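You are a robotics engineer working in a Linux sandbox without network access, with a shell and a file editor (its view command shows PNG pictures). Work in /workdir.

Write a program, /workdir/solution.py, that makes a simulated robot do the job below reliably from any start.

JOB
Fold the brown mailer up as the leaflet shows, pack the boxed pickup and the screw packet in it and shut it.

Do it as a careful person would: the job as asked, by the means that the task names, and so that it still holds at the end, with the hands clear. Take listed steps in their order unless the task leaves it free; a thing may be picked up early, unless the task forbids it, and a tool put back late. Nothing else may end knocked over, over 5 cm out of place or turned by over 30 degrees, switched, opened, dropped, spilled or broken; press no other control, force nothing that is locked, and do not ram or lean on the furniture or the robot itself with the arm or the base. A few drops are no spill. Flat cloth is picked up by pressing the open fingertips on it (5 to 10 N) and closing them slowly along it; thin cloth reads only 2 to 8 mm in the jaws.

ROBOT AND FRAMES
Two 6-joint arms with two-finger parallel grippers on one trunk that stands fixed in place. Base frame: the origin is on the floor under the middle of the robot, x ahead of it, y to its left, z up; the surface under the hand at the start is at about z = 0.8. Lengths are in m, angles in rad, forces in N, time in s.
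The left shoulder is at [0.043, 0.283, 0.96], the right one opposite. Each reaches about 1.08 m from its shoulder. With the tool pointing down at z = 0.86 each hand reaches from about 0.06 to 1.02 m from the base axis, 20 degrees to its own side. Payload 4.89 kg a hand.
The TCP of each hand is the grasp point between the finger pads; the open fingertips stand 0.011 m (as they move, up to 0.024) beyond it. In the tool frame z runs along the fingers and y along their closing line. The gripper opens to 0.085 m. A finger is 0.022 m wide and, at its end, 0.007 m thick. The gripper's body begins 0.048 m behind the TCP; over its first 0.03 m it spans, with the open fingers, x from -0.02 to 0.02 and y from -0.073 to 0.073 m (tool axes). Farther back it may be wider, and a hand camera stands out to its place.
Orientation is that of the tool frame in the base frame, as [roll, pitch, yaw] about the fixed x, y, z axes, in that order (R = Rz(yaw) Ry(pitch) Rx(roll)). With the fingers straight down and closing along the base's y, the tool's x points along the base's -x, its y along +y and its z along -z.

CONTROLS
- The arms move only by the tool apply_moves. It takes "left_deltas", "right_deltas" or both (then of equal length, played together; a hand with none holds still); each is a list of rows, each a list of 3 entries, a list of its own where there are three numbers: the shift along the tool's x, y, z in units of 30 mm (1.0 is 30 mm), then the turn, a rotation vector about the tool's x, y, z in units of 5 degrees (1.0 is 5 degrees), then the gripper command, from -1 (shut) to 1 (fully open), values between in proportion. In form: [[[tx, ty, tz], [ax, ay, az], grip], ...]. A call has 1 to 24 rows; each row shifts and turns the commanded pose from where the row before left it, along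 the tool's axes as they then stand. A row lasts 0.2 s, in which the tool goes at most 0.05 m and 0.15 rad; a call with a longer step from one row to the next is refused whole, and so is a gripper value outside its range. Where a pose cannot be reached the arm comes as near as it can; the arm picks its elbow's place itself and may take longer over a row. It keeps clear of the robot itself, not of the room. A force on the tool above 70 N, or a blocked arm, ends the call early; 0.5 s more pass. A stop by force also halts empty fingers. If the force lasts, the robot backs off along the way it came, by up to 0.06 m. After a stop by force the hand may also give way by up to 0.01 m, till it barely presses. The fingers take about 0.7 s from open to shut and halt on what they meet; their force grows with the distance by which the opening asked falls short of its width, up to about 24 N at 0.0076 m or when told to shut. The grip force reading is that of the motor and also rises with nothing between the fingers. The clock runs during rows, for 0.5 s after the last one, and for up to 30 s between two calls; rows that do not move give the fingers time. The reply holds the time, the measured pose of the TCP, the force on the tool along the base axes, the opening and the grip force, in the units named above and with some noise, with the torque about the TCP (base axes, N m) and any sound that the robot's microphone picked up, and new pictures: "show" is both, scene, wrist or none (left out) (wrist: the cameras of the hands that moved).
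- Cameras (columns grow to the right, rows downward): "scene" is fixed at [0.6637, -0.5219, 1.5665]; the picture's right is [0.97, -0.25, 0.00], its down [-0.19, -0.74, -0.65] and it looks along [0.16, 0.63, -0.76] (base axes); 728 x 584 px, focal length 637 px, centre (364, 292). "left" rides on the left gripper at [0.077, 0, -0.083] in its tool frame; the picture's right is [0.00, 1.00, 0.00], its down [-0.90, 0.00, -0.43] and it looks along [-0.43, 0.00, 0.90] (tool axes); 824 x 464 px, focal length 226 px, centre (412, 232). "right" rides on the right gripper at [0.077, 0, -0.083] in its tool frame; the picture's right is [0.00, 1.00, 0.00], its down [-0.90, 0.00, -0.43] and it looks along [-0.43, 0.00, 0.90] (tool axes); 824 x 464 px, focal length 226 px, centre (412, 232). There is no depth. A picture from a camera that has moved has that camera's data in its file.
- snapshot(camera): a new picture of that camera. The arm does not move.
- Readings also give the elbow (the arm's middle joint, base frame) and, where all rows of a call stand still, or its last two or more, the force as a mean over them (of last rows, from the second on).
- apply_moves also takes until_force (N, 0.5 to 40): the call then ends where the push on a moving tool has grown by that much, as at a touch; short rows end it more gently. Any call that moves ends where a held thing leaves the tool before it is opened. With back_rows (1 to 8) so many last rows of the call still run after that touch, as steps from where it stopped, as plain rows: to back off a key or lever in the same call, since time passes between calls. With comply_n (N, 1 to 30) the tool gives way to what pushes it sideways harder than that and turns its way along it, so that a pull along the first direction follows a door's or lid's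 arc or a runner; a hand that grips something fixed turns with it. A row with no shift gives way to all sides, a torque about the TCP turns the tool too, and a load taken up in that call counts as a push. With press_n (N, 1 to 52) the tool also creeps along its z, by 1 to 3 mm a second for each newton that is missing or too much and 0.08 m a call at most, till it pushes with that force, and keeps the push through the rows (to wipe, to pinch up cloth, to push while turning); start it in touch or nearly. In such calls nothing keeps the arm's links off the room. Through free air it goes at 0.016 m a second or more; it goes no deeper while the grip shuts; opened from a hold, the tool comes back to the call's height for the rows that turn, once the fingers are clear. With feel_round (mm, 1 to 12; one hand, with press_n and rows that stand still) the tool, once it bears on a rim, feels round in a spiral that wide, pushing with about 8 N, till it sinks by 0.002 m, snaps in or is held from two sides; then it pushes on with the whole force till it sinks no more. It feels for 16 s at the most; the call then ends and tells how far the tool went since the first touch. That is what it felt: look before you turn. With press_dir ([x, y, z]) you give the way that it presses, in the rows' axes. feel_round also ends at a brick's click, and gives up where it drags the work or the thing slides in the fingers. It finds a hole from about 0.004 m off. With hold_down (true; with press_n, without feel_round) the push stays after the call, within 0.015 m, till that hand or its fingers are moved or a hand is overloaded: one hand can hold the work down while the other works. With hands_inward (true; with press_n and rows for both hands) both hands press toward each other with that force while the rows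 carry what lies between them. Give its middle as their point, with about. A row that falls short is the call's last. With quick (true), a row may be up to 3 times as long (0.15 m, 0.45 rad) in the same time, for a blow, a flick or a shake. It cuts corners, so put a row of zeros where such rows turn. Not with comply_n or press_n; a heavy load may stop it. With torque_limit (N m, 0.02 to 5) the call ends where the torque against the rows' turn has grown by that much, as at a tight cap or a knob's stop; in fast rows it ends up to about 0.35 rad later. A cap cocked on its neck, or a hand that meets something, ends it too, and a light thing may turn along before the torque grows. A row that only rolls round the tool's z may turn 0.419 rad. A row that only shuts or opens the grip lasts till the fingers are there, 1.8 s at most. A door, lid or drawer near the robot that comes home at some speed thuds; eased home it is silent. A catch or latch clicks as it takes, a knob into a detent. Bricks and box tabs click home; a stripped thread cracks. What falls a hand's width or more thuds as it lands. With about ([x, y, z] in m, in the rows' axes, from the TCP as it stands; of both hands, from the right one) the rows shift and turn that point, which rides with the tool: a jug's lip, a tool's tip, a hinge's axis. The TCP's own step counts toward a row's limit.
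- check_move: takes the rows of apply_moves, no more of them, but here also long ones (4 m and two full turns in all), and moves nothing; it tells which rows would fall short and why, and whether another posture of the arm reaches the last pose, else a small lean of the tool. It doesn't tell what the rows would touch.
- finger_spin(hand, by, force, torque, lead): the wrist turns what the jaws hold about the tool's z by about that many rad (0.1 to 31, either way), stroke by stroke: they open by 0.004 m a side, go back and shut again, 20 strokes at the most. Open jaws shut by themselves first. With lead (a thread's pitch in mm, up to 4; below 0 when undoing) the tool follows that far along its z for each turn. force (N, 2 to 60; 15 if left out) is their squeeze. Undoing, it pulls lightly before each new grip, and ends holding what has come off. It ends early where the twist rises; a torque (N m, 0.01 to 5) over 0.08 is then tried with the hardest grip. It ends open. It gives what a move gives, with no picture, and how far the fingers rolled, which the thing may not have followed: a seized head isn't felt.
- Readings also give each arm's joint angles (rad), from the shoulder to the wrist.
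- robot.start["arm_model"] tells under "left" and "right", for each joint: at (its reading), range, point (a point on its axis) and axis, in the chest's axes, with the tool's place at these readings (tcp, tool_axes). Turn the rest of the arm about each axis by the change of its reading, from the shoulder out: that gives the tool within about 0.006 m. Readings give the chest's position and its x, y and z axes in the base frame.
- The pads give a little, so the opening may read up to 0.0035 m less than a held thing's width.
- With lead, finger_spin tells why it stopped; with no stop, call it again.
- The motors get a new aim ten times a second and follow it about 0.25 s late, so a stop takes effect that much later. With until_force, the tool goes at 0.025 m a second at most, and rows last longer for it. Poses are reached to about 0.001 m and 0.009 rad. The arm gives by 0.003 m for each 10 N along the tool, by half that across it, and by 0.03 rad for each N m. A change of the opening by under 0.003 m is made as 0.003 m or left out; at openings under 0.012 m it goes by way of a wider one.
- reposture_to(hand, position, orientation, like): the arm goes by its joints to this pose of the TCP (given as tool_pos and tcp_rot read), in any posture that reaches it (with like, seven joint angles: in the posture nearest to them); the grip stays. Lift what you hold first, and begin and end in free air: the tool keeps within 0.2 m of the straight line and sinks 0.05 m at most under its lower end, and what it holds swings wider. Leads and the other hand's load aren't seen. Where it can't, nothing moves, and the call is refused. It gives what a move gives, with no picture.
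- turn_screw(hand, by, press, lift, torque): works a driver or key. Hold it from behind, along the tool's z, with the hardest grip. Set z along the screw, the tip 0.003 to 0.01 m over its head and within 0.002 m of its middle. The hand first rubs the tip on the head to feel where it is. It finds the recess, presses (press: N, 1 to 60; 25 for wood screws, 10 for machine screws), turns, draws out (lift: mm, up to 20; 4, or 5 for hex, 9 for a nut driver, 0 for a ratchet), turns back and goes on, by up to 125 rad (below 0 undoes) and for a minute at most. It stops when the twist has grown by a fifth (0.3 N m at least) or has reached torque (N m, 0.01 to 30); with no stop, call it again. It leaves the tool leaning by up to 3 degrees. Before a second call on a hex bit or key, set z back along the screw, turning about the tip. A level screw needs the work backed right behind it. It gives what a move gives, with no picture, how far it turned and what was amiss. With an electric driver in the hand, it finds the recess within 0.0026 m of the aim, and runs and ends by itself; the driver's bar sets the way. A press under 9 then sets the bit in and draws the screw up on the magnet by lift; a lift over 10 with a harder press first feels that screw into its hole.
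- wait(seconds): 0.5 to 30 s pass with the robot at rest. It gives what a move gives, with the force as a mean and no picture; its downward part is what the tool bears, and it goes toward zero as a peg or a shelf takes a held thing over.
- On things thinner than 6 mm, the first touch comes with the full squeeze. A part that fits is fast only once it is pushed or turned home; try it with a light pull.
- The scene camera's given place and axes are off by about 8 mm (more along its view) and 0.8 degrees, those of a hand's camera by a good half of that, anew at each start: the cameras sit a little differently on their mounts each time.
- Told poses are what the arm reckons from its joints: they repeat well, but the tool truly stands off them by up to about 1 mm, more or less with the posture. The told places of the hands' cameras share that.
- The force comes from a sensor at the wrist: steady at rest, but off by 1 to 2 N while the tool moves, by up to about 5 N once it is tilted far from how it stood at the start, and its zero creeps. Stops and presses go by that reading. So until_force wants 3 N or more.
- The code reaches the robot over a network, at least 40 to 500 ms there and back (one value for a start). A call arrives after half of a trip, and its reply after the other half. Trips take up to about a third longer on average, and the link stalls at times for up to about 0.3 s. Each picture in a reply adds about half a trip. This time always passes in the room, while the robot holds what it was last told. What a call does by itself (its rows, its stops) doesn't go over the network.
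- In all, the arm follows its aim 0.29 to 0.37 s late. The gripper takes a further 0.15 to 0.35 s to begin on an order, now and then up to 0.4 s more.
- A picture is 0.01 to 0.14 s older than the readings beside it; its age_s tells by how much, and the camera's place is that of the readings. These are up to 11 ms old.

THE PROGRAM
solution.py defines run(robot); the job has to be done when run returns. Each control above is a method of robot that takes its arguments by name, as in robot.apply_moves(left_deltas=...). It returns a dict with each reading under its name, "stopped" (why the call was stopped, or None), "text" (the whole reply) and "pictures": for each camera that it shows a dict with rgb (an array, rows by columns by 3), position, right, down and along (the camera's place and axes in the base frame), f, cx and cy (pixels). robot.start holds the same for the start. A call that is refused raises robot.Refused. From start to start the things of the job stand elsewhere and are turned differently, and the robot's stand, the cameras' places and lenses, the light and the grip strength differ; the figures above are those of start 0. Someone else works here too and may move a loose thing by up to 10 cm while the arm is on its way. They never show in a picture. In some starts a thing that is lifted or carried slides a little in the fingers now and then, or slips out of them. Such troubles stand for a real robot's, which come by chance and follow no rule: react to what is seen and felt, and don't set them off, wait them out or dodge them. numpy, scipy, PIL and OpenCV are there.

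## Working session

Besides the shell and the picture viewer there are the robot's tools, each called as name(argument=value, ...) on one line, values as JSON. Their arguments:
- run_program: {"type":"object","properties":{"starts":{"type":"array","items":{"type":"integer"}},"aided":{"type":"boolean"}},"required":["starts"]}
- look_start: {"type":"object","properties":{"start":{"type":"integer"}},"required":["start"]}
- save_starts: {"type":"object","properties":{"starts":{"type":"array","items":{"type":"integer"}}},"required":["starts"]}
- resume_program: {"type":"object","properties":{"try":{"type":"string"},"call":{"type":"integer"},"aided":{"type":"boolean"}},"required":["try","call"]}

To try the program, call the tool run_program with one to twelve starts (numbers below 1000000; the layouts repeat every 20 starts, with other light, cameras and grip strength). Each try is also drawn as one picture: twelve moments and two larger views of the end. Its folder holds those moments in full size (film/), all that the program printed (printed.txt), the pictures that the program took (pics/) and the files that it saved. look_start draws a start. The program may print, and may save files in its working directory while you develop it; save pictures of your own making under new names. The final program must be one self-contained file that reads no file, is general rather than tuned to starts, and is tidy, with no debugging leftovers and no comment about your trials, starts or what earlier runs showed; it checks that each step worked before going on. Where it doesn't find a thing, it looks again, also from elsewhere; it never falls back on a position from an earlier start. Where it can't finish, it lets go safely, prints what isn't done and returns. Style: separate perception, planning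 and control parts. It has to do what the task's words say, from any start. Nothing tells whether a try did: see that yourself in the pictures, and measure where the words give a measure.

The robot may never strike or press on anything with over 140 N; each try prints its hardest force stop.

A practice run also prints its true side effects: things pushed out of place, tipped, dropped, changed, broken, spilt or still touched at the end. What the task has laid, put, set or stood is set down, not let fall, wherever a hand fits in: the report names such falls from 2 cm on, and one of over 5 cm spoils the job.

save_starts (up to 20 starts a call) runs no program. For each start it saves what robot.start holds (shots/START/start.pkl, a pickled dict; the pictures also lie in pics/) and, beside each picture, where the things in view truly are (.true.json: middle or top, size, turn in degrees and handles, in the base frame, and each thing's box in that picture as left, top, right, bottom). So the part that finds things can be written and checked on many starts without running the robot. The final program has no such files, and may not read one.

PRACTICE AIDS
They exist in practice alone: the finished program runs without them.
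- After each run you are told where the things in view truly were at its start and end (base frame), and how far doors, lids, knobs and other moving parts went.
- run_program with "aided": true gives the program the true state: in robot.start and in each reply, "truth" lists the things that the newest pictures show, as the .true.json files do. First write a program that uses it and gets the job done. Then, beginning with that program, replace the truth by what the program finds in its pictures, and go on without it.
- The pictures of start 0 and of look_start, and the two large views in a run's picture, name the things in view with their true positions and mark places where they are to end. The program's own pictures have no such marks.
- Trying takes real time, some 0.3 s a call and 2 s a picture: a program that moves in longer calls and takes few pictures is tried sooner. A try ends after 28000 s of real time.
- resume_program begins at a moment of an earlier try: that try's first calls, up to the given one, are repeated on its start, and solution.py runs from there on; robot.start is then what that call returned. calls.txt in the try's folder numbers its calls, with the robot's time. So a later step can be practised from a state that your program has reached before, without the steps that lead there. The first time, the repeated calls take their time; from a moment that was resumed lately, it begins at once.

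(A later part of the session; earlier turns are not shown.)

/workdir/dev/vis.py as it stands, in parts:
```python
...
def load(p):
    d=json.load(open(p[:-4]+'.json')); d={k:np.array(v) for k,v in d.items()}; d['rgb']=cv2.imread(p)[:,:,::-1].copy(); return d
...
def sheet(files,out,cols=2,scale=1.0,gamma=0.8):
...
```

```bash
cd /workdir && cat dev/replica.py dev/sim.py; cat dev/q.sh dev/q4.sh; cat dev/kin.py dev/reach.py
```

```text
"""A rough stand-in of the job, built from measurements, for designing motions offline."""
import mujoco, numpy as np, cv2, pickle
from scipy.spatial.transform import Rotation as Rot
from scipy.spatial import ConvexHull
def rect(x0,x1,y0,y1): return [(x0,y0),(x1,y0),(x1,y1),(x0,y1)]
P={'base':(None,(0,0),None,rect(-88,88,-46.5,46.5),0),
 'front wall':('base',(0,-46.5),(-1,0),rect(-85,85,-105.5,-46.5),170),
 'back wall':('base',(0,46.5),(1,0),rect(-85,85,46.5,105.5),170),
 'lid':('back wall',(0,105.5),(1,0),rect(-77,77,105.5,195),154),
 'tuck flap':('lid',(0,195),(1,0),[(-72.5,195),(72.5,195),(72,228),(67,241),(55,247),(-55,247),(-67,241),(-72,228)],145)}
for s,n in((-1,'left'),(1,'right')):
    m=lambda L,t=1:[(s*x,t*y) for x,y in L]; ax=(0,-s)
    ear=[(85,49.5),(123,49.5),(127,54),(127,87),(103,102),(85,103.5)]
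    P[n+' front ear']=('front wall',(s*85,0),ax,m(ear,-1),54); P[n+' back ear']=('back wall',(s*85,0),ax,m(ear),54)
    P[n+' outer wall']=('base',(s*88,0),ax,m(rect(88,147.2,-47.5,47.5)),93)
    P[n+' wall top']=(n+' outer wall',(s*147.2,0),ax,m(rect(147.2,154,-44,44)),88)
    P[n+' inner wall']=(n+' wall top',(s*154,0),ax,m([(154,-44),(211.5,-41),(211.5,41),(154,44)]),88)
    P[n+' lid wing']=('lid',(s*77,0),ax,m([(77,107.5),(89,110),(102,118),(115,130),(127,146),(127,171),(77,189.5)]),82)
MX=[0,12,30,180]; RS=[0,0,9,90.7]
def prism(poly,h,axis='z'):
    h=np.broadcast_to(h,len(poly))
    return [((a,b,s*k) if axis=='z' else (s*k,a,b)) for (a,b),k in zip(poly,h) for s in(-1,1)]
def disc(c,r,hx): return [(s*hx,c[0]+r*np.cos(t),c[1]+r*np.sin(t)) for t in np.arange(8)*np.pi/4 for s in(-1,1)]
def cyl(r,z0,z1): return [(r*np.cos(t),r*np.sin(t),z) for t in np.arange(12)*np.pi/6 for z in(z0,z1)]
def box(c,h,R=np.eye(3)): return [tuple(np.array(c)+R@(np.array(h)*[a,b,d])) for a in(-1,1) for b in(-1,1) for d in(-1,1)]
def build(mu=0.4,mup=0.6):
    meshes={}
    def G(name,v,extra=''):
        meshes[name]=np.array(v,float)/1000; return f'<geom name="{name}" type="mesh" mesh="{name}" {extra}/>'
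    def panel(n):
        par,pv,ax,poly,w=P[n]
        j='<freejoint/>' if par is None else f'<joint name="{n}" pos="{pv[0]/1e3} {pv[1]/1e3} 0" axis="{ax[0]} {ax[1]} 0" stiffness="1" damping="{w*2e-5}" armature="2e-5" frictionloss="{w*22e-5}"/>'
        return f'<body name="{n}">{j}'+G(n,prism(poly,1.5),'density="330" contype="1" conaffinity="7"')+(G(n+' tab',prism([((1 if 'right' in n else -1)*x,y) for x,y in rect(205,214,-9,9)],1.5),'density="1" contype="8" conaffinity="0"') if 'inner' in n else G('floor',prism(rect(-78.9,78.9,-20,20),1.5),'density="1" contype="0" conaffinity="8"') if n=='base' else '')+''.join(panel(c) for c in P if P[c][0]==n)+'</body>'
    eq=act=ten=hands=''
    for h,ct in(('L',2),('R',4)):
        e=f'contype="{ct}" conaffinity="{7-ct}" density="900"'; fs=''; lim='solimplimit="0.95 0.99 0.001" solreflimit="0.005 1" axis="1 0 0"'
        for k,q in(('+','1 0 0 0'),('-','0 0 0 1')):
            n=h+k
            fs+=f'''<body quat="{q}" gravcomp="1"><body pos="0 .0306 .0549" gravcomp="1"><joint name="{n}d" range="0 .82" armature=".005" damping=".1" {lim}/>{G(n+'driver',disc((0,0),8,6)+disc((31.5,-4.1),6,6)+disc((25,12),4,6),e)}
            <body name="{n}c" pos="0 .0315 -.0041" gravcomp="1"><joint range="-1.57 0" armature=".001" {lim}/>{G(n+'coupler',disc((0,0),5.5,13.5)+disc((6.1,47.6),5.5,13.5),e)}</body></body>
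            <body pos="0 .0132 .0609" gravcomp="1"><joint range="-.297 .85" armature=".001" stiffness=".05" springref="2.62" damping=".00125" axis="1 0 0"/>{G(n+'link',disc((0,0),6,19.5)+disc((37,44),6,15),e)}
            <body name="{n}f" pos="0 .055 .0375" gravcomp="1"><joint range="-.87 .87" armature=".001" pos="0 -.018 .0065" {lim}/>{G(n+'follower',disc((0,0),5.5,7)+disc((-18,6.5),5.5,7)+box((-15.5,0,0)[1:2]+(-15.5,28),(7,3,16)),e)}
            {G(n+'pad',box((0,-21.7,32.27),(11,3.8,18.75)),e+f' friction="{mup}" priority="1"')}<site name="{n}" pos="0 -.0255 .04"/></body></body></body>'''
            eq+=f'<connect anchor="0 0 0" body1="{n}f" body2="{n}c" solimp=".95 .99 .001" solref=".005 1"/>'
        eq+=f'<joint joint1="{h}+d" joint2="{h}-d" solimp=".95 .99 .001" solref=".005 1"/>'
        ten+=f'<fixed name="{h}"><joint joint="{h}+d" coef=".5"/><joint joint="{h}-d" coef=".5"/></fixed>'
        act+=f'<position tendon="{h}" kp="100" kv="6" forcerange="-2.8 2.8"/>'
        Rc=Rot.from_rotvec([0,-.445,0]).as_matrix()
        body=G(h+'palm',cyl(37.5,-8,48)+box((0,0,60),(22,40,8))+box((0,0,85),(14,22,5.5)),e)+G(h+'block',box((-50,0,28),(14,18,22)),e)+G(h+'cam',box((83,0,42),(14,14,15),Rc),e)+G(h+'stalk',box((55,0,30),(20,5,5),Rc),e)+G(h+'wrist',cyl(42,-160,-8),e)
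        hands+=f'''<body name="{h}" gravcomp="1"><joint type="slide" axis="1 0 0" damping="250"/><joint type="slide" axis="0 1 0" damping="250"/><joint type="slide" axis="0 0 1" damping="250"/><joint type="ball" damping="2"/>
        <inertial pos="0 0 0" mass="3" diaginertia=".02 .02 .02"/><body name="{h}b" pos="0 0 -.1384" gravcomp="1"><inertial pos="0 0 0" mass=".01" diaginertia="1e-5 1e-5 1e-5"/>{body}{fs}</body></body>'''
    things=''.join(f'<body name="{n}"><freejoint/>'+G(n,box((0,0,0),s),'density="900" contype="1" conaffinity="7"')+'</body>' for n,s in(('boxed pickup',(46,18,9)),('screw packet',(30,20,8))))
    world='<body name="bench" mocap="true">'+G('bench',box((0,390,-20),(600,390,20)),'contype="1" conaffinity="7"')+'</body>'+panel('base')+hands+things
    asset=''.join(f'<mesh name="{n}" vertex="{" ".join("%.5f"%x for x in v.ravel())}"/>' for n,v in meshes.items())
    return mujoco.MjModel.from_xml_string(f'''<mujoco><compiler angle="radian"/><option timestep=".001" integrator="implicitfast" cone="elliptic" impratio="10"><flag multiccd="enable"/></option>
    <default><geom friction="{mu}" solref=".003 1" solimp=".97 .995 .001"/></default><asset>{asset}</asset><worldbody>{world}</worldbody><contact><pair geom1="L+pad" geom2="L-pad" solref=".003 1"/><pair geom1="R+pad" geom2="R-pad" solref=".003 1"/></contact><equality>{eq}</equality><tendon>{ten}</tendon><actuator>{act}</actuator></mujoco>''')
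HS={'left':'L','right':'R'}
class Robot:
    class Refused(Exception): pass
    def __init__(s,mailer=(.4,0,-90),edge=(.33,0,-90),items=((.8,.2,10),(.8,-.25,-80)),stiff=1.,**k):
        s.m=m=build(**k); s.d=d=mujoco.MjData(m); s.stiff=stiff
        q=lambda a:[np.cos(np.radians(a)/2),0,0,np.sin(np.radians(a)/2)]
        d.mocap_pos[0]=[edge[0],edge[1],.8]; d.mocap_quat[0]=q(edge[2])
        for n,p,z in(('base',mailer,.8015),('boxed pickup',items[0],.809),('screw packet',items[1],.808)):
            a=m.jnt_qposadr[m.body(n).jntadr[0]]; d.qpos[a:a+7]=[p[0],p[1],z]+q(p[2])
        s.hn=[n for n in P if n!='base']; s.j=np.array([m.joint(n).id for n in s.hn]); s.qa=m.jnt_qposadr[s.j]; s.wd=np.array([P[n][4] for n in s.hn])/1e3
        s.S=dict(mx=np.zeros(len(s.j))+12,rest=np.zeros(len(s.j)),cmd={},w={},lock={}); s.log=[]; s.seen={}; s.frames=[]
        for h,y in(('left',.3),('right',-.3)):
            a=m.jnt_qposadr[m.body(HS[h]).jntadr[0]]; d.qpos[a:a+7]=[.5,y,1.07,0,0,1,0]; s.S['cmd'][h]=(np.array([.5,y,1.07]),np.diag([-1.,1,-1])); s.S['w'][h]=.085
        mujoco.mj_forward(m,d); s.run(s.S['cmd'],s.S['cmd'],.1); s.start=s.reply()
    def save(s,f,extra=None): pickle.dump((s.d.qpos.copy(),s.d.qvel.copy(),s.d.ctrl.copy(),s.d.time,s.S,extra),open(f,'wb'))
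    def load(s,f):
        s.d.qpos[:],s.d.qvel[:],s.d.ctrl[:],s.d.time,s.S,extra=pickle.load(open(f,'rb')); s.crease(); mujoco.mj_forward(s.m,s.d); s.start=s.reply(); return extra
    def crease(s):
        S=s.S; q=np.degrees(s.d.qpos[s.qa]); g=np.maximum(.555*abs(q)-8,0)
        S['rest']=np.where(q>14,np.maximum(S['rest'],g),np.where(q<-14,np.minimum(S['rest'],-g),S['rest'])); k=s.stiff*s.wd*1.0/np.radians(14); r=np.clip(S['rest'],q-14,q+14)
        for n,v in S['lock'].items(): i=s.hn.index(n); k[i]=4; r[i]=v
        s.m.jnt_stiffness[s.j]=k; s.m.qpos_spring[s.qa]=np.radians(r)
    def force(s,h):
        mujoco.mj_rnePostConstraint(s.m,s.d); return s.d.cfrc_ext[s.m.body_rootid==s.m.body(HS[h]).id][:,3:].sum(0)
    def run(s,A,B,T,until=None):
        m,d=s.m,s.d; n=max(1,int(round(T/.005))); H=[]
        for k,h in enumerate(HS):
            b=m.body(HS[h]); qa=np.zeros(4); qb=np.zeros(4); mujoco.mju_mat2Quat(qa,A[h][1].ravel()); mujoco.mju_mat2Quat(qb,B[h][1].ravel()); v=np.zeros(3); mujoco.mju_subQuat(v,qb,qa)
            w=s.S['w'][h]; tg=np.arcsin(.037/.0575)-np.arcsin((w/2-.0057)/.0575)+(0.03 if w<1e-4 else 0)
            H.append((k,h,m.jnt_qposadr[b.jntadr[0]],b.dofadr[0],qa,v,tg,6700*np.eye(3)-3400*np.outer(B[h][1][:,2],B[h][1][:,2])))
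        e=np.zeros(3); f6=np.zeros(6)
        for i in range(1,n+1):
            for k,h,a,da,qa,v,tg,K in H:
                q=qa.copy(); mujoco.mju_quatIntegrate(q,v,i/n); mujoco.mju_subQuat(e,q,d.qpos[a+3:a+7])
                d.qfrc_applied[da:da+3]=K@(A[h][0]+(B[h][0]-A[h][0])*(i/n)-d.qpos[a:a+3]); d.qfrc_applied[da+3:da+6]=33*e
                d.ctrl[k]+=min(.006,max(-.006,tg-d.ctrl[k]))
            if i%4==1: s.crease()
            mujoco.mj_step(m,d,5)
            if i%10==0:
                acc={}
                for c in range(d.ncon):
                    g=d.contact.geom[c]
                    if (m.geom_contype[g[0]]|m.geom_contype[g[1]])&6:
                        mujoco.mj_contactForce(m,d,c,f6); key=tuple(sorted(m.geom(x).name for x in g)); acc[key]=acc.get(key,0)+f6[0]
                for key,v in acc.items(): s.seen[key]=max(s.seen.get(key,0),v)
                if until and until(): return i/n
        return None
    def contacts(s):
        t='; '.join(f"{a}~{b} {v:.0f}" for (a,b),v in sorted(s.seen.items()) if v>.3 and not(a[0]==b[0] and 'pad' in a and 'pad' in b)); s.seen={}; return t
    def reply(s,stopped=None):
        d=s.d; r={'stopped':stopped,'text':'','time_s':d.time,'pictures':{}}
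        for h,H in HS.items():
            r[h+'_tool_pos']=d.body(H).xpos.copy(); r[h+'_tcp_rot']=Rot.from_matrix(d.body(H).xmat.reshape(3,3)).as_euler('xyz'); r[h+'_force']=s.force(h)
            r[h+'_width']=float((d.site(H+'+').xpos-d.site(H+'-').xpos)@d.body(H).xmat.reshape(3,3)[:,1])
        T=[]
        for n in('base','boxed pickup','screw packet'):
            R=d.body(n).xmat.reshape(3,3); T.append(dict(name='brown mailer' if n=='base' else n,centre=list(map(float,d.body(n).xpos.round(4))),yaw=float(np.degrees(np.arctan2(R[1,0],R[0,0])).round(1)),tilt=int(np.degrees(np.arccos(min(1,R[2,2]))))))
        r['truth']=T+[dict(name='brown mailer '+n,now=np.degrees(d.qpos[a])) for n,a in zip(s.hn,s.qa)]
        return r
    def snapshot(s,camera): return s.reply()
    def wait(s,seconds): s.run(s.S['cmd'],s.S['cmd'],min(seconds,1)); return s.reply()
    def apply_moves(s,left_deltas=None,right_deltas=None,until_force=None,show=None):
        D={h:r for h,r in(('left',left_deltas),('right',right_deltas)) if r}; F0={h:s.force(h) for h in D}; stopped=None
        for i in range(len(next(iter(D.values())))):
            A=dict(s.S['cmd']); B=dict(A); T=.2
            for h,rows in D.items():
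                t,a,g=rows[i]; t=np.array(t)*.03; a=np.radians(np.array(a)*5); assert np.linalg.norm(t)<=.05 and np.linalg.norm(a)<=.15
                B[h]=(A[h][0]+A[h][1]@t,A[h][1]@Rot.from_rotvec(a).as_matrix()); s.S['w'][h]=(g+1)*.0425
                if until_force: T=max(T,np.linalg.norm(t)/.025)
            u=s.run(A,B,T,lambda:any(np.linalg.norm(s.force(h)-(F0[h] if until_force else 0))>(until_force or 70) for h in D))
            if u: B={h:(A[h][0]+(B[h][0]-A[h][0])*u,B[h][1]) for h in B}; stopped=f"stopped in row {i+1}: "+("the force on the tool changed by as much as was asked; the commanded pose now lies on the row's line" if until_force else 'the force on the tool passed its limit')
            if u: B.update({h:(s.d.body(HS[h]).xpos.copy(),B[h][1]) for h in D})
            s.S['cmd']=B; s.log.append((B,dict(s.S['w']))); s.frames.append((s.d.time,s.d.qpos.copy()))
            if u: break
        s.run(B,B,.3); r=s.reply(stopped); q=dict(zip(s.hn,np.degrees(s.d.qpos[s.qa])))
        for h in HS:
            if h+' outer wall' not in s.S['lock'] and q[h+' outer wall']>85 and q[h+' wall top']+q[h+' inner wall']>170: s.latch(h); r['text']='heard: click'
        return r
    def latch(s,h): s.S['lock'].update({h+' outer wall':89.6,h+' wall top':81,h+' inner wall':98.5,h+' front ear':89.4,h+' back ear':89.4,'front wall':89.2,'back wall':89.1})
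    def draw(s,qpos=None,az=0,el=25,size=(480,400),scale=1150,label=''):
        m=s.m; d=mujoco.MjData(m); d.qpos[:]=s.d.qpos if qpos is None else qpos; d.mocap_pos[:]=s.d.mocap_pos; d.mocap_quat[:]=s.d.mocap_quat; mujoco.mj_kinematics(m,d)
        a,e=np.radians([az,el]); fw=np.array([np.cos(a)*np.cos(e),np.sin(a)*np.cos(e),-np.sin(e)]); rt=np.array([np.sin(a),-np.cos(a),0]); V=np.array([rt,np.cross(fw,rt),fw])
        c=d.body('base').xpos+[.03,0,.07]; W,Hh=size; im=np.full((Hh,W,3),255,'u1'); zb=np.full((Hh,W),9e9); X,Y=np.meshgrid(np.arange(W),np.arange(Hh))
            k=m.geom_dataid[g]; v=m.mesh_vert[m.mesh_vertadr[k]:][:m.mesh_vertnum[k]]@d.geom_xmat[g].reshape(3,3).T+d.geom_xpos[g]; v=(v-c)@V.T*scale+[W/2,Hh/2,0]; n=m.geom(g).name
            col=(215,225,230) if n=='bench' else (200,200,200) if 'pad' in n else (200,110,90) if n[0]=='L' else (90,170,90) if n[0]=='R' else (60,90,230) if 'ear' in n else (60,210,240) if 'wing' in n or 'tuck' in n or 'inner' in n else (200,90,200) if n[0] in 'bs' and 'pa' in n or 'pick' in n else (100,160,215)
            hull=ConvexHull(v)
            for f,q in zip(hull.simplices,hull.equations):
                if q[2]>-1e-3: continue
                x0,y0=np.maximum(v[f,:2].min(0).astype(int),0); x1,y1=np.minimum(v[f,:2].max(0).astype(int)+2,size)
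                if x1<=x0 or y1<=y0: continue
                mk=np.zeros((y1-y0,x1-x0),'u1'); cv2.fillConvexPoly(mk,((v[f,:2]-[x0,y0])*16).astype('i4'),1,8,4); sl=np.s_[y0:y1,x0:x1]
                z=np.clip(-(q[0]*X[sl]+q[1]*Y[sl]+q[3])/q[2],v[f,2].min(),v[f,2].max()); ok=(mk>0)&(z<zb[sl]); zb[sl][ok]=z[ok]; im[sl][ok]=np.array(col)*(.62+.38*(q[:3]@[-.45,-.7,-.55]))
        cv2.putText(im,label,(4,14),0,.5,(0,0,0),1); return im
    def film(s,f,n=12,cols=4,t0=0,t1=1e9,**k):
        F=[x for x in s.frames if t0<=x[0]<=t1]; I=[s.draw(F[int(i)][1],label='%.1f'%F[int(i)][0],**k) for i in np.linspace(0,len(F)-1,n)]
        cv2.imwrite(f,np.vstack([np.hstack(I[i:i+cols]) for i in range(0,n,cols)]))
import sys,time,os; sys.path.insert(0,'dev')
from replica import Robot
for f in ('src/10_geometry.py','src/40_arms.py','dev/ops.py'): exec(open(f).read())
os.makedirs('st',exist_ok=True)
r=Robot(stiff=float(os.environ.get('STIFF',1)),mup=float(os.environ.get('MUP',.6))); prev=sys.argv[1]
told=r.load(f'st/{prev}.pkl') if prev!='-' else None
j=Job(r)
if told: j.a.told={h:Pose(*p) for h,p in told.items()}
else: j.a.told={h:Pose(r.S['cmd'][HAND[h]][0]*1000,r.S['cmd'][HAND[h]][1],85) for h in HAND}
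j.look('start')
for op in sys.argv[2:]:
    r.log=[]; b=j.box
    try: getattr(j,op)(); import pickle; pickle.dump((b.origin,b.yaw,r.log),open(f'st/{op}.log','wb'))
    except Exception as e:
        import traceback; print(traceback.format_exc()[-130:]); j.look('failed'); break
    j.look(op.upper()); r.save(f'st/{op}.pkl',{h:tuple(p) for h,p in j.a.told.items()})
T=r.frames[0][0] if r.frames else 0
if 'FILM' in os.environ: r.film('view/s.jpg',**eval('dict(%s)'%os.environ['FILM']))
python3 dev/sim.py "$@" | sed -E 's/ [LR][+-]pad~(base|front wall) [0-9]*;*//g; s/ [LR]\[ ?0 +0 +0\]w0 e0//g' | grep -v '^ *$' | cut -c1-210
sh dev/q3.sh "$@" | sed -E 's/ [LR][+-]pad~(lid|left lid wing|right lid wing|tuck flap) [0-9]*;*//g' | grep -v '^ *$'
import numpy as np,pickle
from scipy.spatial.transform import Rotation as Rot
_st,_told,AM,_out=pickle.load(open('/workdir/runs/017_start13/checks.pkl','rb'))
IDX=[0,1,3,4,5,6]
M={h:{k:np.array(v,float) for k,v in AM[h].items()} for h in('left','right')}
def rod(a,t):
    K=np.array([[0,-a[2],a[1]],[a[2],0,-a[0]],[-a[1],a[0],0]]); return np.eye(3)+np.sin(t)*K+(1-np.cos(t))*K@K
def fk(h,q):
    m=M[h]; R=np.eye(3); t=np.array([0,0,.96]); P=[];A=[]
    for i,k in enumerate(IDX):
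        a=m['axis'][k]/np.linalg.norm(m['axis'][k]); p=m['point'][k]; P.append(R@p+t); A.append(R@a); r=rod(a,q[i]-m['at'][k]); t=t+R@(p-r@p); R=R@r
    return R@m['tcp']+t,R@m['tool_axes'].T,np.array(P),np.array(A)
def ik(h,q,p,R):
    q=q.copy()
    for _ in range(12):
        t,r,P,A=fk(h,q); e=np.r_[p-t,Rot.from_matrix(R@r.T).as_rotvec()]
        if abs(e).max()<2e-4: break
        J=np.r_[np.cross(A,t-P).T,A.T]; q+=np.clip(np.linalg.solve(J.T@J+1e-5*np.eye(6),J.T@e),-.3,.3)
    return q,abs(e).max()
def caps(h,q):
    t,R,P,A=fk(h,q); n=(P[1]-P[0]); n/=np.linalg.norm(n); z=np.array([0,0,1.]); up=P[2]+.131*n; w=(P[5]-P[4])/.1; x,y,tz=R.T
    return {'base':(P[0]-.1*z,P[0]+.02*z,.06),'sh':(P[1]-.1*n,P[1]+.02*n,.06),'upper':(P[1],P[1]+(up-P[1])*.94,.05),'elbow':(P[2]+.02*n,P[2]+.14*n,.055),'fore':(P[2],P[3],.038),
      'w1':(P[3]-.02*n,P[3]+.12*n,.04),'w2':(P[4]-.01*w,P[4]+.11*w,.04),'w3':(P[5]-.02*tz,t-.11*tz,.04),'knuckle':(t-.068*tz-.055*y,t-.068*tz+.055*y,.018),'fingers':(t-.06*tz,t,.018),'cam':(t+.083*x-.096*tz,t-.05*x-.11*tz,.022)}
def sd(a,b):
    u=a[1]-a[0];v=b[1]-b[0];w=a[0]-b[0];A=u@u;B=u@v;C=v@v;D=u@w;E=v@w;n=A*C-B*B
    s=np.clip((B*E-C*D)/n,0,1) if n>1e-12 else 0; t=np.clip((B*s+E)/C,0,1); s=np.clip((B*t-D)/A,0,1)
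    return np.linalg.norm(w+s*u-t*v)-a[2]-b[2]
FAR=['w1','w2','w3','knuckle','fingers','cam']
def body(h,q):
    c=caps(h,q); D={(a,b):sd(c[a],c[b]) for a in FAR for b in('base','sh','upper')}; D.update({(a,'fore'):sd(c[a],c['fore']) for a in FAR[3:]})
    for a in FAR:
        D[a,'plate']=min(np.linalg.norm(np.maximum([p[0]-.16,p[2]-.797],0)) for p in c[a][:2])-c[a][2]
        D[a,'pole']=sd(c[a],(np.array([-.05,0,.8]),np.array([-.05,0,1.6]),.02))
    k=min(D,key=D.get); return D[k],k
def other(ql,qr):
    a=caps('left',ql);b=caps('right',qr); D={(i,j):sd(a[i],b[j]) for i in FAR+['fore','elbow'] for j in FAR+['fore','elbow']}; k=min(D,key=D.get); return D[k],k
def limits(h,q):
    r=M[h]['range'][IDX]; m=np.minimum(q-r[:,0],r[:,1]-q); return m.min(),int(m.argmin())
Q0={h:np.array(_st[h+'_joint angles'])[IDX] for h in M}
def follow(h,q,p,R):
    t,r,_,_=fk(h,q); v=Rot.from_matrix(r.T@R).as_rotvec(); n=int(max(np.linalg.norm(v)/.3,np.linalg.norm(p-t)/.08))+1
    for i in range(1,n+1): q,e=ik(h,q,t+(p-t)*i/n,r@Rot.from_rotvec(v*i/n).as_matrix())
    return q,e
if __name__=='__main__':
    H={1:'right',-1:'left'}; rows={1:[],2:[]}
    for P,t in _out:
        Q={H[s]:follow(H[s],Q0[H[s]],p[0]/1e3,p[1])[0] for s,p in P.items()}
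        d=body(*list(Q.items())[0]) if len(P)==1 else other(Q['left'],Q['right']); rows[len(P)].append((round(d[0]*1e3),'short' in t,d[1]))
    for k,r in rows.items():
        r.sort(); print('ok lowest',[(a,c) for a,b,c in r if not b][:9]); print('bad highest',[(a,c) for a,b,c in r if b][-16:])
import sys,pickle,numpy as np; sys.path.insert(0,'dev')
from kin import *
for op in sys.argv[1:]:
    o,yaw,log=pickle.load(open(f'st/{op}.log','rb')); log=log[::3]; line=[]; oth=(9,)
    for x in (.30,.36,.42,.48,.55,.62):
        w=(9,)
        for a in(-14,14):
            T=rod([0,0,1],np.radians(a-90-yaw)); Q=dict(Q0); last={}
            for i,(B,_) in enumerate(log):
                for h in Q:
                    if h in last and np.allclose(last[h],B[h][0]): continue
                    last[h]=B[h][0]; Q[h],e=follow(h,Q[h],T@(B[h][0]-o/1e3)+[x,0,.8],T@B[h][1]); d,k=body(h,Q[h]); l,j=limits(h,Q[h])
                    if l<.1: d,k=l/10-.01,('joint',str(j))
                    if e>.003: d,k=-.099,('reach',)
                    if i>4: w=min(w,(d,h[0],a,i*3,'-'.join(k)))
                if x==.48: d,k=other(Q['left'],Q['right']); oth=min(oth,(d,i*3,k))
        line.append(f"{x}:"+('ok' if w[0]>.045 else f"{w[0]*1e3:.0f}({w[1]}{w[2]:+d} #{w[3]} {w[4]})"))
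    print(op,len(log)*3,*line,'| other %.0f'%(oth[0]*1e3),oth[1:])
```

```bash
cd /workdir && ls shots/0 shots/0/pics; python3 -c "
import json
d=json.load(open([__import__('glob').glob('shots/0/pics/*scene.true.json')+__import__('glob').glob('shots/0/*scene*.true.json')][0][0]))
for t in d['things']: print(str(t)[:260])
"; python3 - <<'E'
import sys; sys.path.insert(0,'/workdir/dev')
from vis import *
sheet([glob.glob(f'/workdir/shots/{i}/pics/*scene.png')[0] for i in range(20)],'/workdir/view/all_scene.png',5,0.52,0.8)
E
```

```text
shots/0:
pics
start.pkl

shots/0/pics:
000_left.json
000_left.png
000_left.true.json
000_right.json
000_right.png
000_right.true.json
000_scene.json
000_scene.png
000_scene.true.json
{'name': 'brown mailer', 'centre': [0.774, -0.011, 0.801], 'size': [0.176, 0.093, 0.003], 'yaw': 68.0, 'tilt': 0, 'foot_top_z': [0.8, 0.803], 'box': [318, 310, 401, 420]}
{'name': 'boxed pickup', 'centre': [0.816, 0.265, 0.809], 'size': [0.092, 0.036, 0.018], 'yaw': -167.0, 'tilt': 0, 'foot_top_z': [0.8, 0.818], 'box': [318, 206, 376, 243]}
{'name': 'brown mailer inside', 'top': [0.77, -0.009, 0.803], 'size': [0.132, 0.066], 'yaw': 68.0}
{'name': 'screw packet', 'centre': [0.916, -0.15, 0.808], 'size': [0.06, 0.04, 0.016], 'yaw': -76.0, 'tilt': 0, 'foot_top_z': [0.8, 0.816], 'box': [466, 396, 518, 449]}
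{'name': 'brown mailer left inner wall', 'centre': [0.706, -0.18, 0.801], 'handles': [[0.698, -0.2, 0.801]], 'moves': 'turns', 'axis': [-0.93, 0.37, 0.0], 'pivot': [0.716, -0.154, 0.801], 'now': -0.0, 'shut_open': [90.0, 0.0], 'box': [304, 457, 379, 509]}
{'name': 'brown mailer tuck flap', 'centre': [0.569, 0.072, 0.801], 'handles': [[0.552, 0.079, 0.801]], 'moves': 'turns', 'axis': [0.37, 0.93, 0.0], 'pivot': [0.593, 0.062, 0.801], 'now': -0.0, 'shut_open': [90.0, 0.0], 'box': [193, 307, 243, 369]}
{'name': 'brown mailer left wall top', 'centre': [0.718, -0.151, 0.801], 'moves': 'turns', 'axis': [-0.93, 0.37, 0.0], 'pivot': [0.719, -0.147, 0.801], 'now': -0.0, 'shut_open': [90.0, 0.0], 'box': [311, 452, 379, 465]}
{'name': 'brown mailer right lid wing', 'centre': [0.672, 0.137, 0.801], 'handles': [[0.671, 0.159, 0.801]], 'moves': 'turns', 'axis': [0.93, -0.37, 0.0], 'pivot': [0.665, 0.116, 0.801], 'now': 0.0, 'shut_open': [90.0, 0.0], 'box': [248, 284, 300, 312]}
{'name': 'brown mailer left back ear', 'centre': [0.666, -0.08, 0.801], 'handles': [[0.664, -0.095, 0.801]], 'moves': 'turns', 'axis': [-0.93, 0.37, 0.0], 'pivot': [0.671, -0.061, 0.801], 'now': 0.0, 'shut_open': [90.0, 0.0], 'box': [276, 405, 317, 438]}
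{'name': 'brown mailer left outer wall', 'centre': [0.73, -0.12, 0.801], 'moves': 'turns', 'axis': [-0.93, 0.37, 0.0], 'pivot': [0.741, -0.093, 0.801], 'now': -0.0, 'shut_open': [90.0, 0.0], 'box': [309, 412, 388, 462]}
{'name': 'brown mailer left lid wing', 'centre': [0.598, -0.046, 0.801], 'handles': [[0.582, -0.062, 0.801]], 'moves': 'turns', 'axis': [-0.93, 0.37, 0.0], 'pivot': [0.607, -0.026, 0.801], 'now': 0.0, 'shut_open': [90.0, 0.0], 'box': [236, 395, 276, 429]}
{'name': 'brown mailer lid', 'centre': [0.635, 0.046, 0.801], 'moves': 'turns', 'axis': [0.37, 0.93, 0.0], 'pivot': [0.676, 0.029, 0.801], 'now': -0.0, 'shut_open': [90.0, 0.0], 'box': [225, 306, 301, 401]}
{'name': 'felt polishing block', 'centre': [0.766, -0.42, 0.818], 'size': [0.065, 0.045, 0.036], 'yaw': -82.0, 'tilt': 0, 'foot_top_z': [0.8, 0.836]}
{'name': 'brown mailer left front ear', 'centre': [0.804, -0.136, 0.801], 'handles': [[0.795, -0.148, 0.801]], 'moves': 'turns', 'axis': [-0.93, 0.37, 0.0], 'pivot': [0.814, -0.118, 0.801], 'now': -0.0, 'shut_open': [90.0, 0.0], 'box': [386, 418, 430, 451]}
{'name': 'brown mailer right back ear', 'centre': [0.744, 0.115, 0.801], 'handles': [[0.753, 0.127, 0.801]], 'moves': 'turns', 'axis': [0.93, -0.37, 0.0], 'pivot': [0.735, 0.097, 0.801], 'now': 0.0, 'shut_open': [90.0, 0.0], 'box': [304, 289, 342, 312]}
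{'name': 'brown mailer back wall', 'centre': [0.703, 0.018, 0.801], 'moves': 'turns', 'axis': [0.37, 0.93, 0.0], 'pivot': [0.731, 0.007, 0.801], 'now': -0.0, 'shut_open': [90.0, 0.0], 'box': [276, 308, 340, 410]}
```

View /workdir/view/all_scene.png

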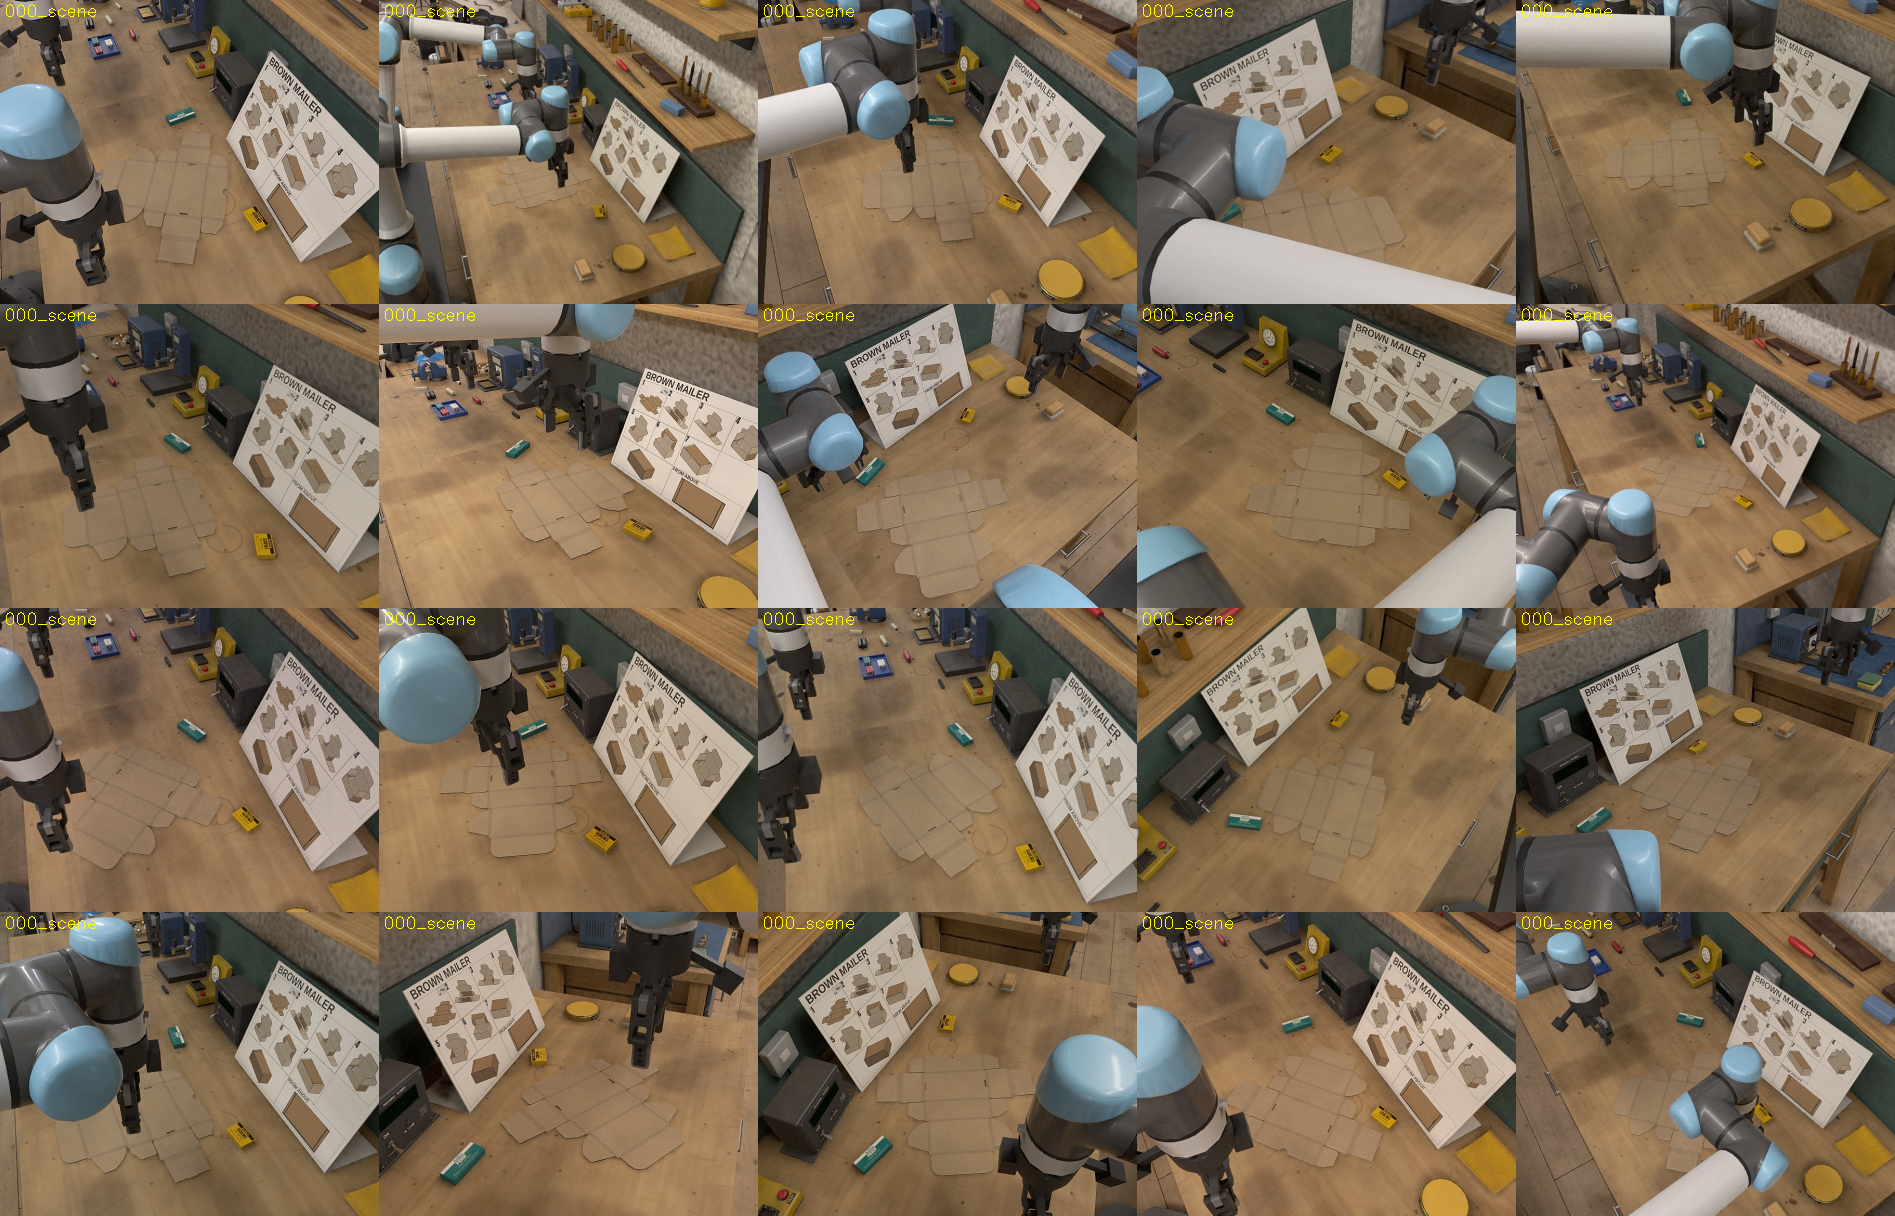

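```bash
cd /workdir && python3 - <<'E'
import sys; sys.path.insert(0,'/workdir/dev')
from vis import *
sheet([f'/workdir/shots/{i}/pics/000_{c}.png' for i in (0,1,3,9) for c in ('left','right')],'/workdir/view/wr.png',2,1,0.8)
E
```

```text
(no output)
```

View /workdir/view/wr.png

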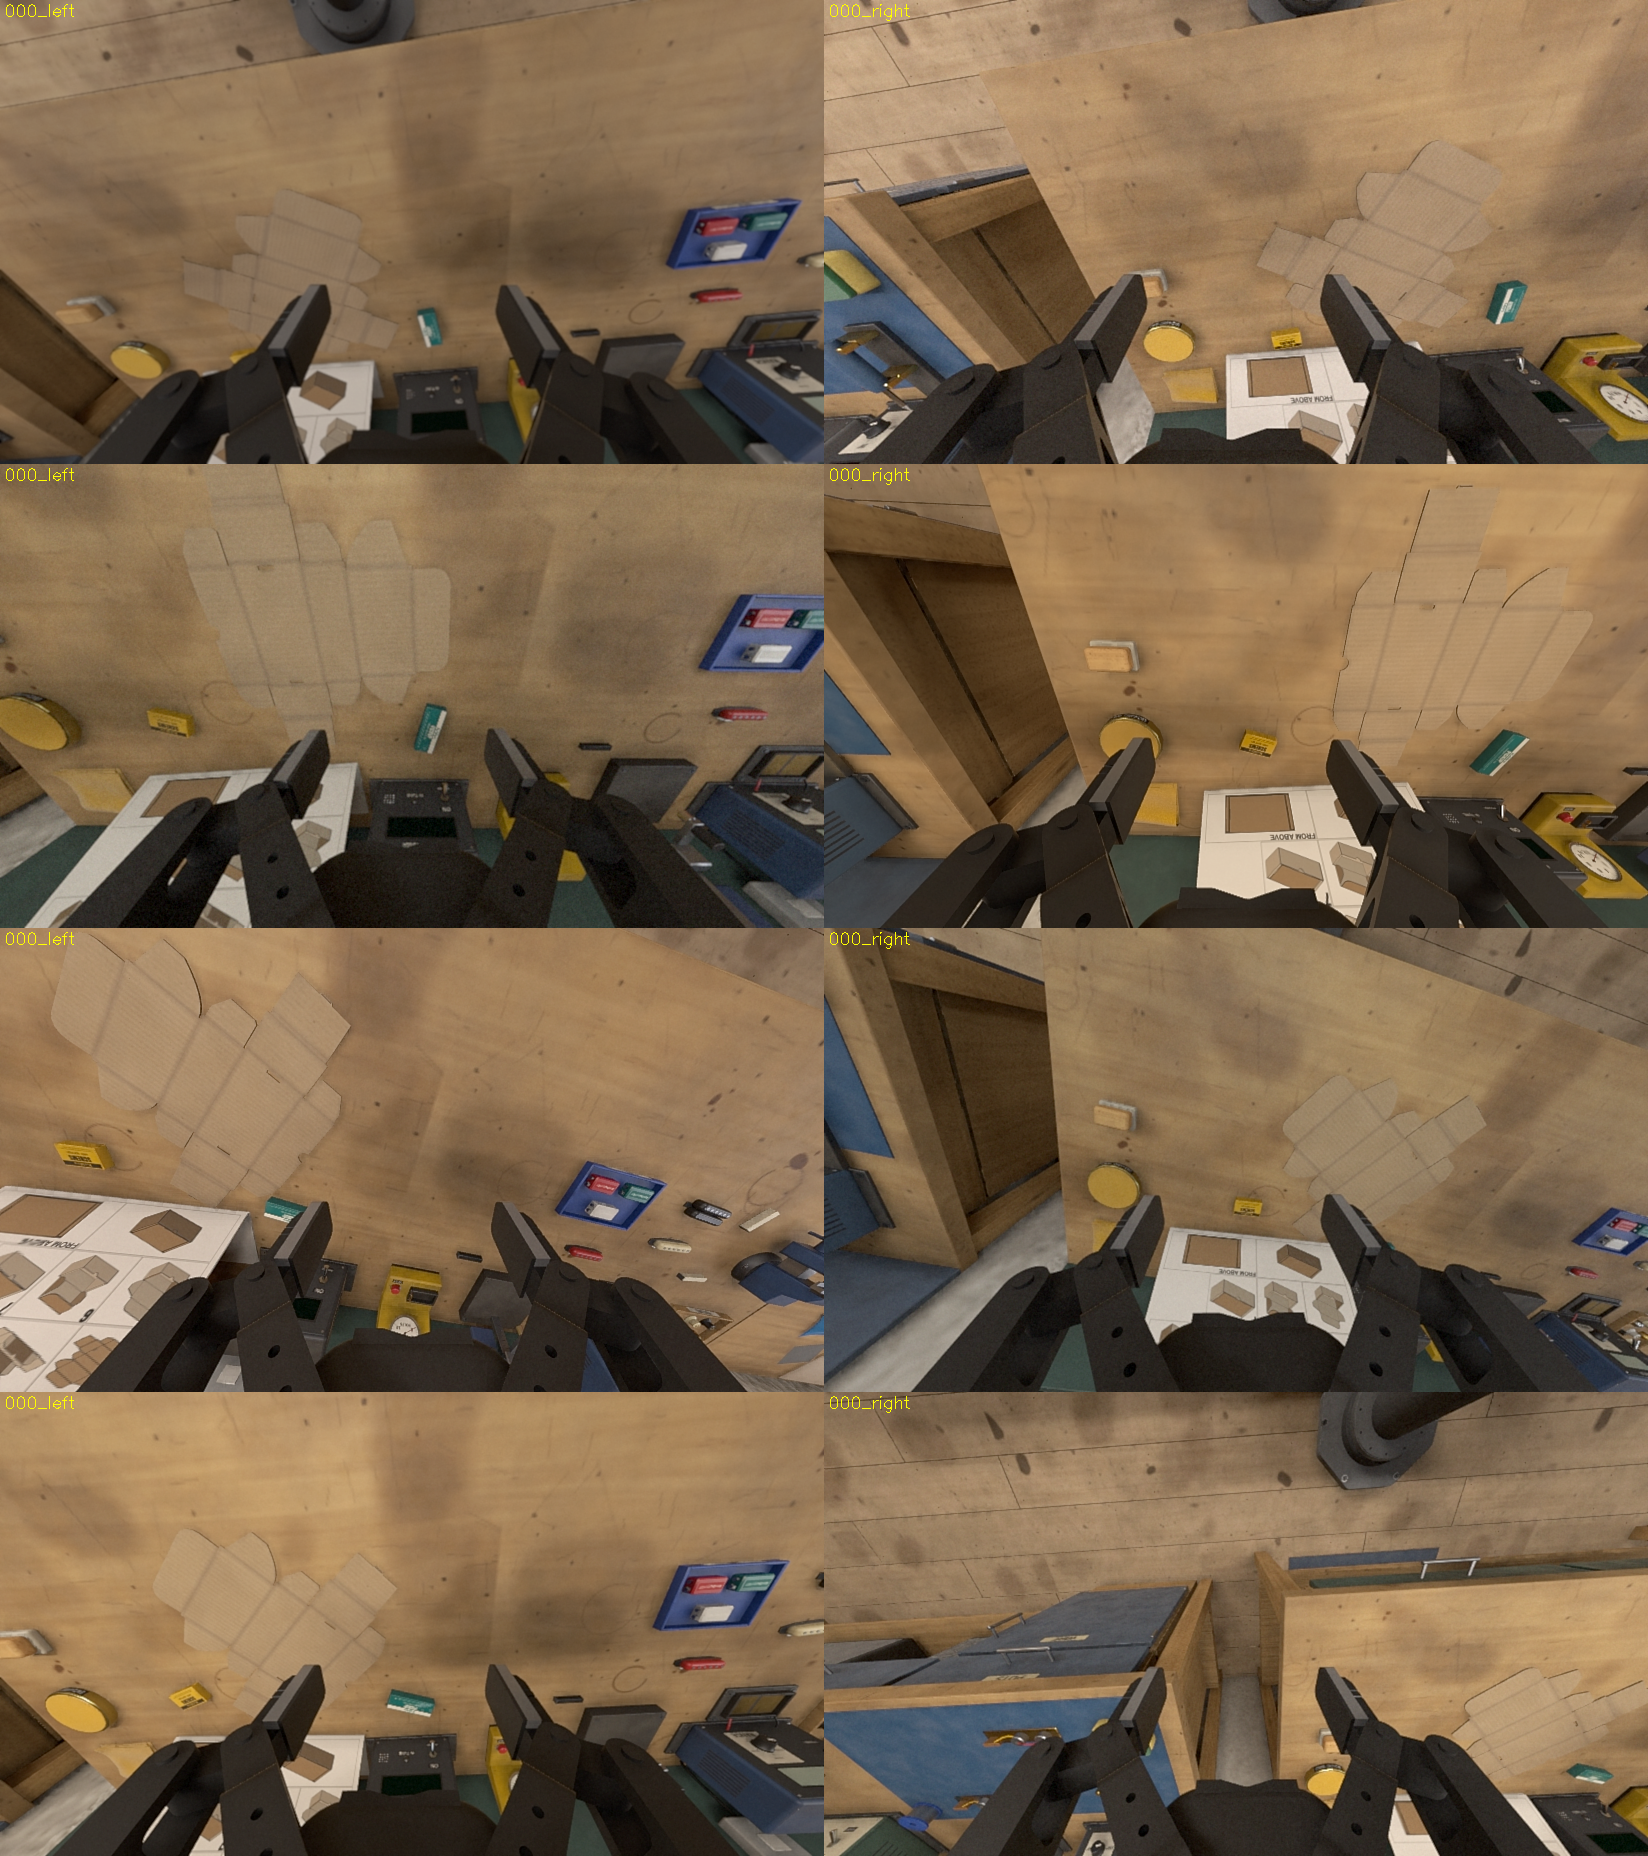

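```bash
cd /workdir && cat > dev/lay.py <<'E'
import json,numpy as np,pickle
def layout(i):
    T={}
    for c in('scene','left','right'):
        T.update({t['name']:t for t in json.load(open(f'/workdir/shots/{i}/pics/000_{c}.true.json'))['things']})
    return T
if __name__=='__main__':
  names=set()
  for i in range(20):
    T=layout(i); f=T['felt polishing block']; a=np.radians(f['yaw']); ex=np.array([np.cos(a),np.sin(a)]); ey=np.array([-ex[1],ex[0]])
    d=np.array(f['centre'][:2])@ey-.347
    B=lambda n:'(%4.0f %4.0f %4.0f)'%(np.array(T[n]['centre'][:2])@ex*1e3,(np.array(T[n]['centre'][:2])@ey-d)*1e3,(T[n]['yaw']-f['yaw']+180)%360-180) if n in T else '--'
    s=pickle.load(open(f'/workdir/shots/{i}/start.pkl','rb'))
    print(i,'yaw %.0f edge %.0f z %.3f'%(f['yaw']+90,d*1e3,f['foot_top_z'][0]),'M',B('brown mailer'),'P',B('boxed pickup'),'S',B('screw packet'),'felt %.0f'%(np.array(f['centre'][:2])@ex*1e3),T['brown mailer']['size'][0],np.round(s['left_tool_pos'],2),np.round(s['right_tool_pos'],2))
    names|={n for n in T if not n.startswith('brown')}
    if i==13: print({n:B(n) for n in T if not n.startswith('brown') and 'centre' in T[n] and 'yaw' in T[n]})
  print(names)
E
python3 dev/lay.py; ls -la --time-style=full-iso runs | tail -8; cat runs/037_start13/calls.txt | tail -2 | cut -c1-200
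```

```text
0 yaw 8 edge 353 z 0.800 M ( 119  412  150) P (-149  492  -85) S ( 276  533    6) felt 523 0.176 [0.51 0.23 1.07] [ 0.57 -0.26  1.07]
1 yaw -1 edge 238 z 0.800 M (   1  346   93) P (-225  514   77) S ( 228  505  -16) felt 458 0.176 [0.61 0.18 1.06] [ 0.55 -0.28  1.07]
drwxr-xr-x  4 agent agent 4096 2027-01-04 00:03:19.223931879 +0000 030_start13
drwxr-xr-x  4 agent agent 4096 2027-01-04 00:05:21.595937040 +0000 031_start13
drwxr-xr-x  4 agent agent 4096 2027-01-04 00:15:47.539963441 +0000 032_start13
drwxr-xr-x  4 agent agent 4096 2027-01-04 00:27:12.507992332 +0000 033_start13
drwxr-xr-x  4 agent agent 4096 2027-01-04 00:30:21.940000322 +0000 034_start13
drwxr-xr-x  4 agent agent 4096 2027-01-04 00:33:13.032007539 +0000 035_start13
drwxr-xr-x  4 agent agent 4096 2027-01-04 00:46:33.972041321 +0000 036_start13
drwxr-xr-x  4 agent agent 4096 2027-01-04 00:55:11.216063137 +0000 037_start13
469 758.4 s snapshot
470 758.5 s snapshotTraceback (most recent call last):
  File "/workdir/dev/lay.py", line 10, in <module>
    T=layout(i); f=T['felt polishing block']; a=np.radians(f['yaw']); ex=np.array([np.cos(a),np.sin(a)]); ey=np.array([-ex[1],ex[0]])
                   ~^^^^^^^^^^^^^^^^^^^^^^^^
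KeyError: 'felt polishing block'
```

```bash
cd /workdir && df -h . | tail -1; du -sh runs; for r in 024 032 037; do ls runs/${r}_start13/pics/*.png | wc -l; ls runs/${r}_start13/pics/*.png | tail -2; done; python3 - <<'E'
import sys; sys.path.insert(0,'/workdir/dev')
from vis import *
F=[]
for r in('024','032','037'):
    L=sorted(glob.glob(f'/workdir/runs/{r}_start13/pics/*.png')); F+=L[-2:]
sheet(F,'/workdir/view/wr.png',2,1,0.8)
E
```

```text
/dev/vda        252G  2.1G   80G   3% /
645M	runs
82
runs/024_start13/pics/338_left.png
runs/024_start13/pics/339_right.png
53
runs/032_start13/pics/368_left.png
runs/032_start13/pics/369_right.png
59
runs/037_start13/pics/528_left.png
runs/037_start13/pics/529_right.png
```

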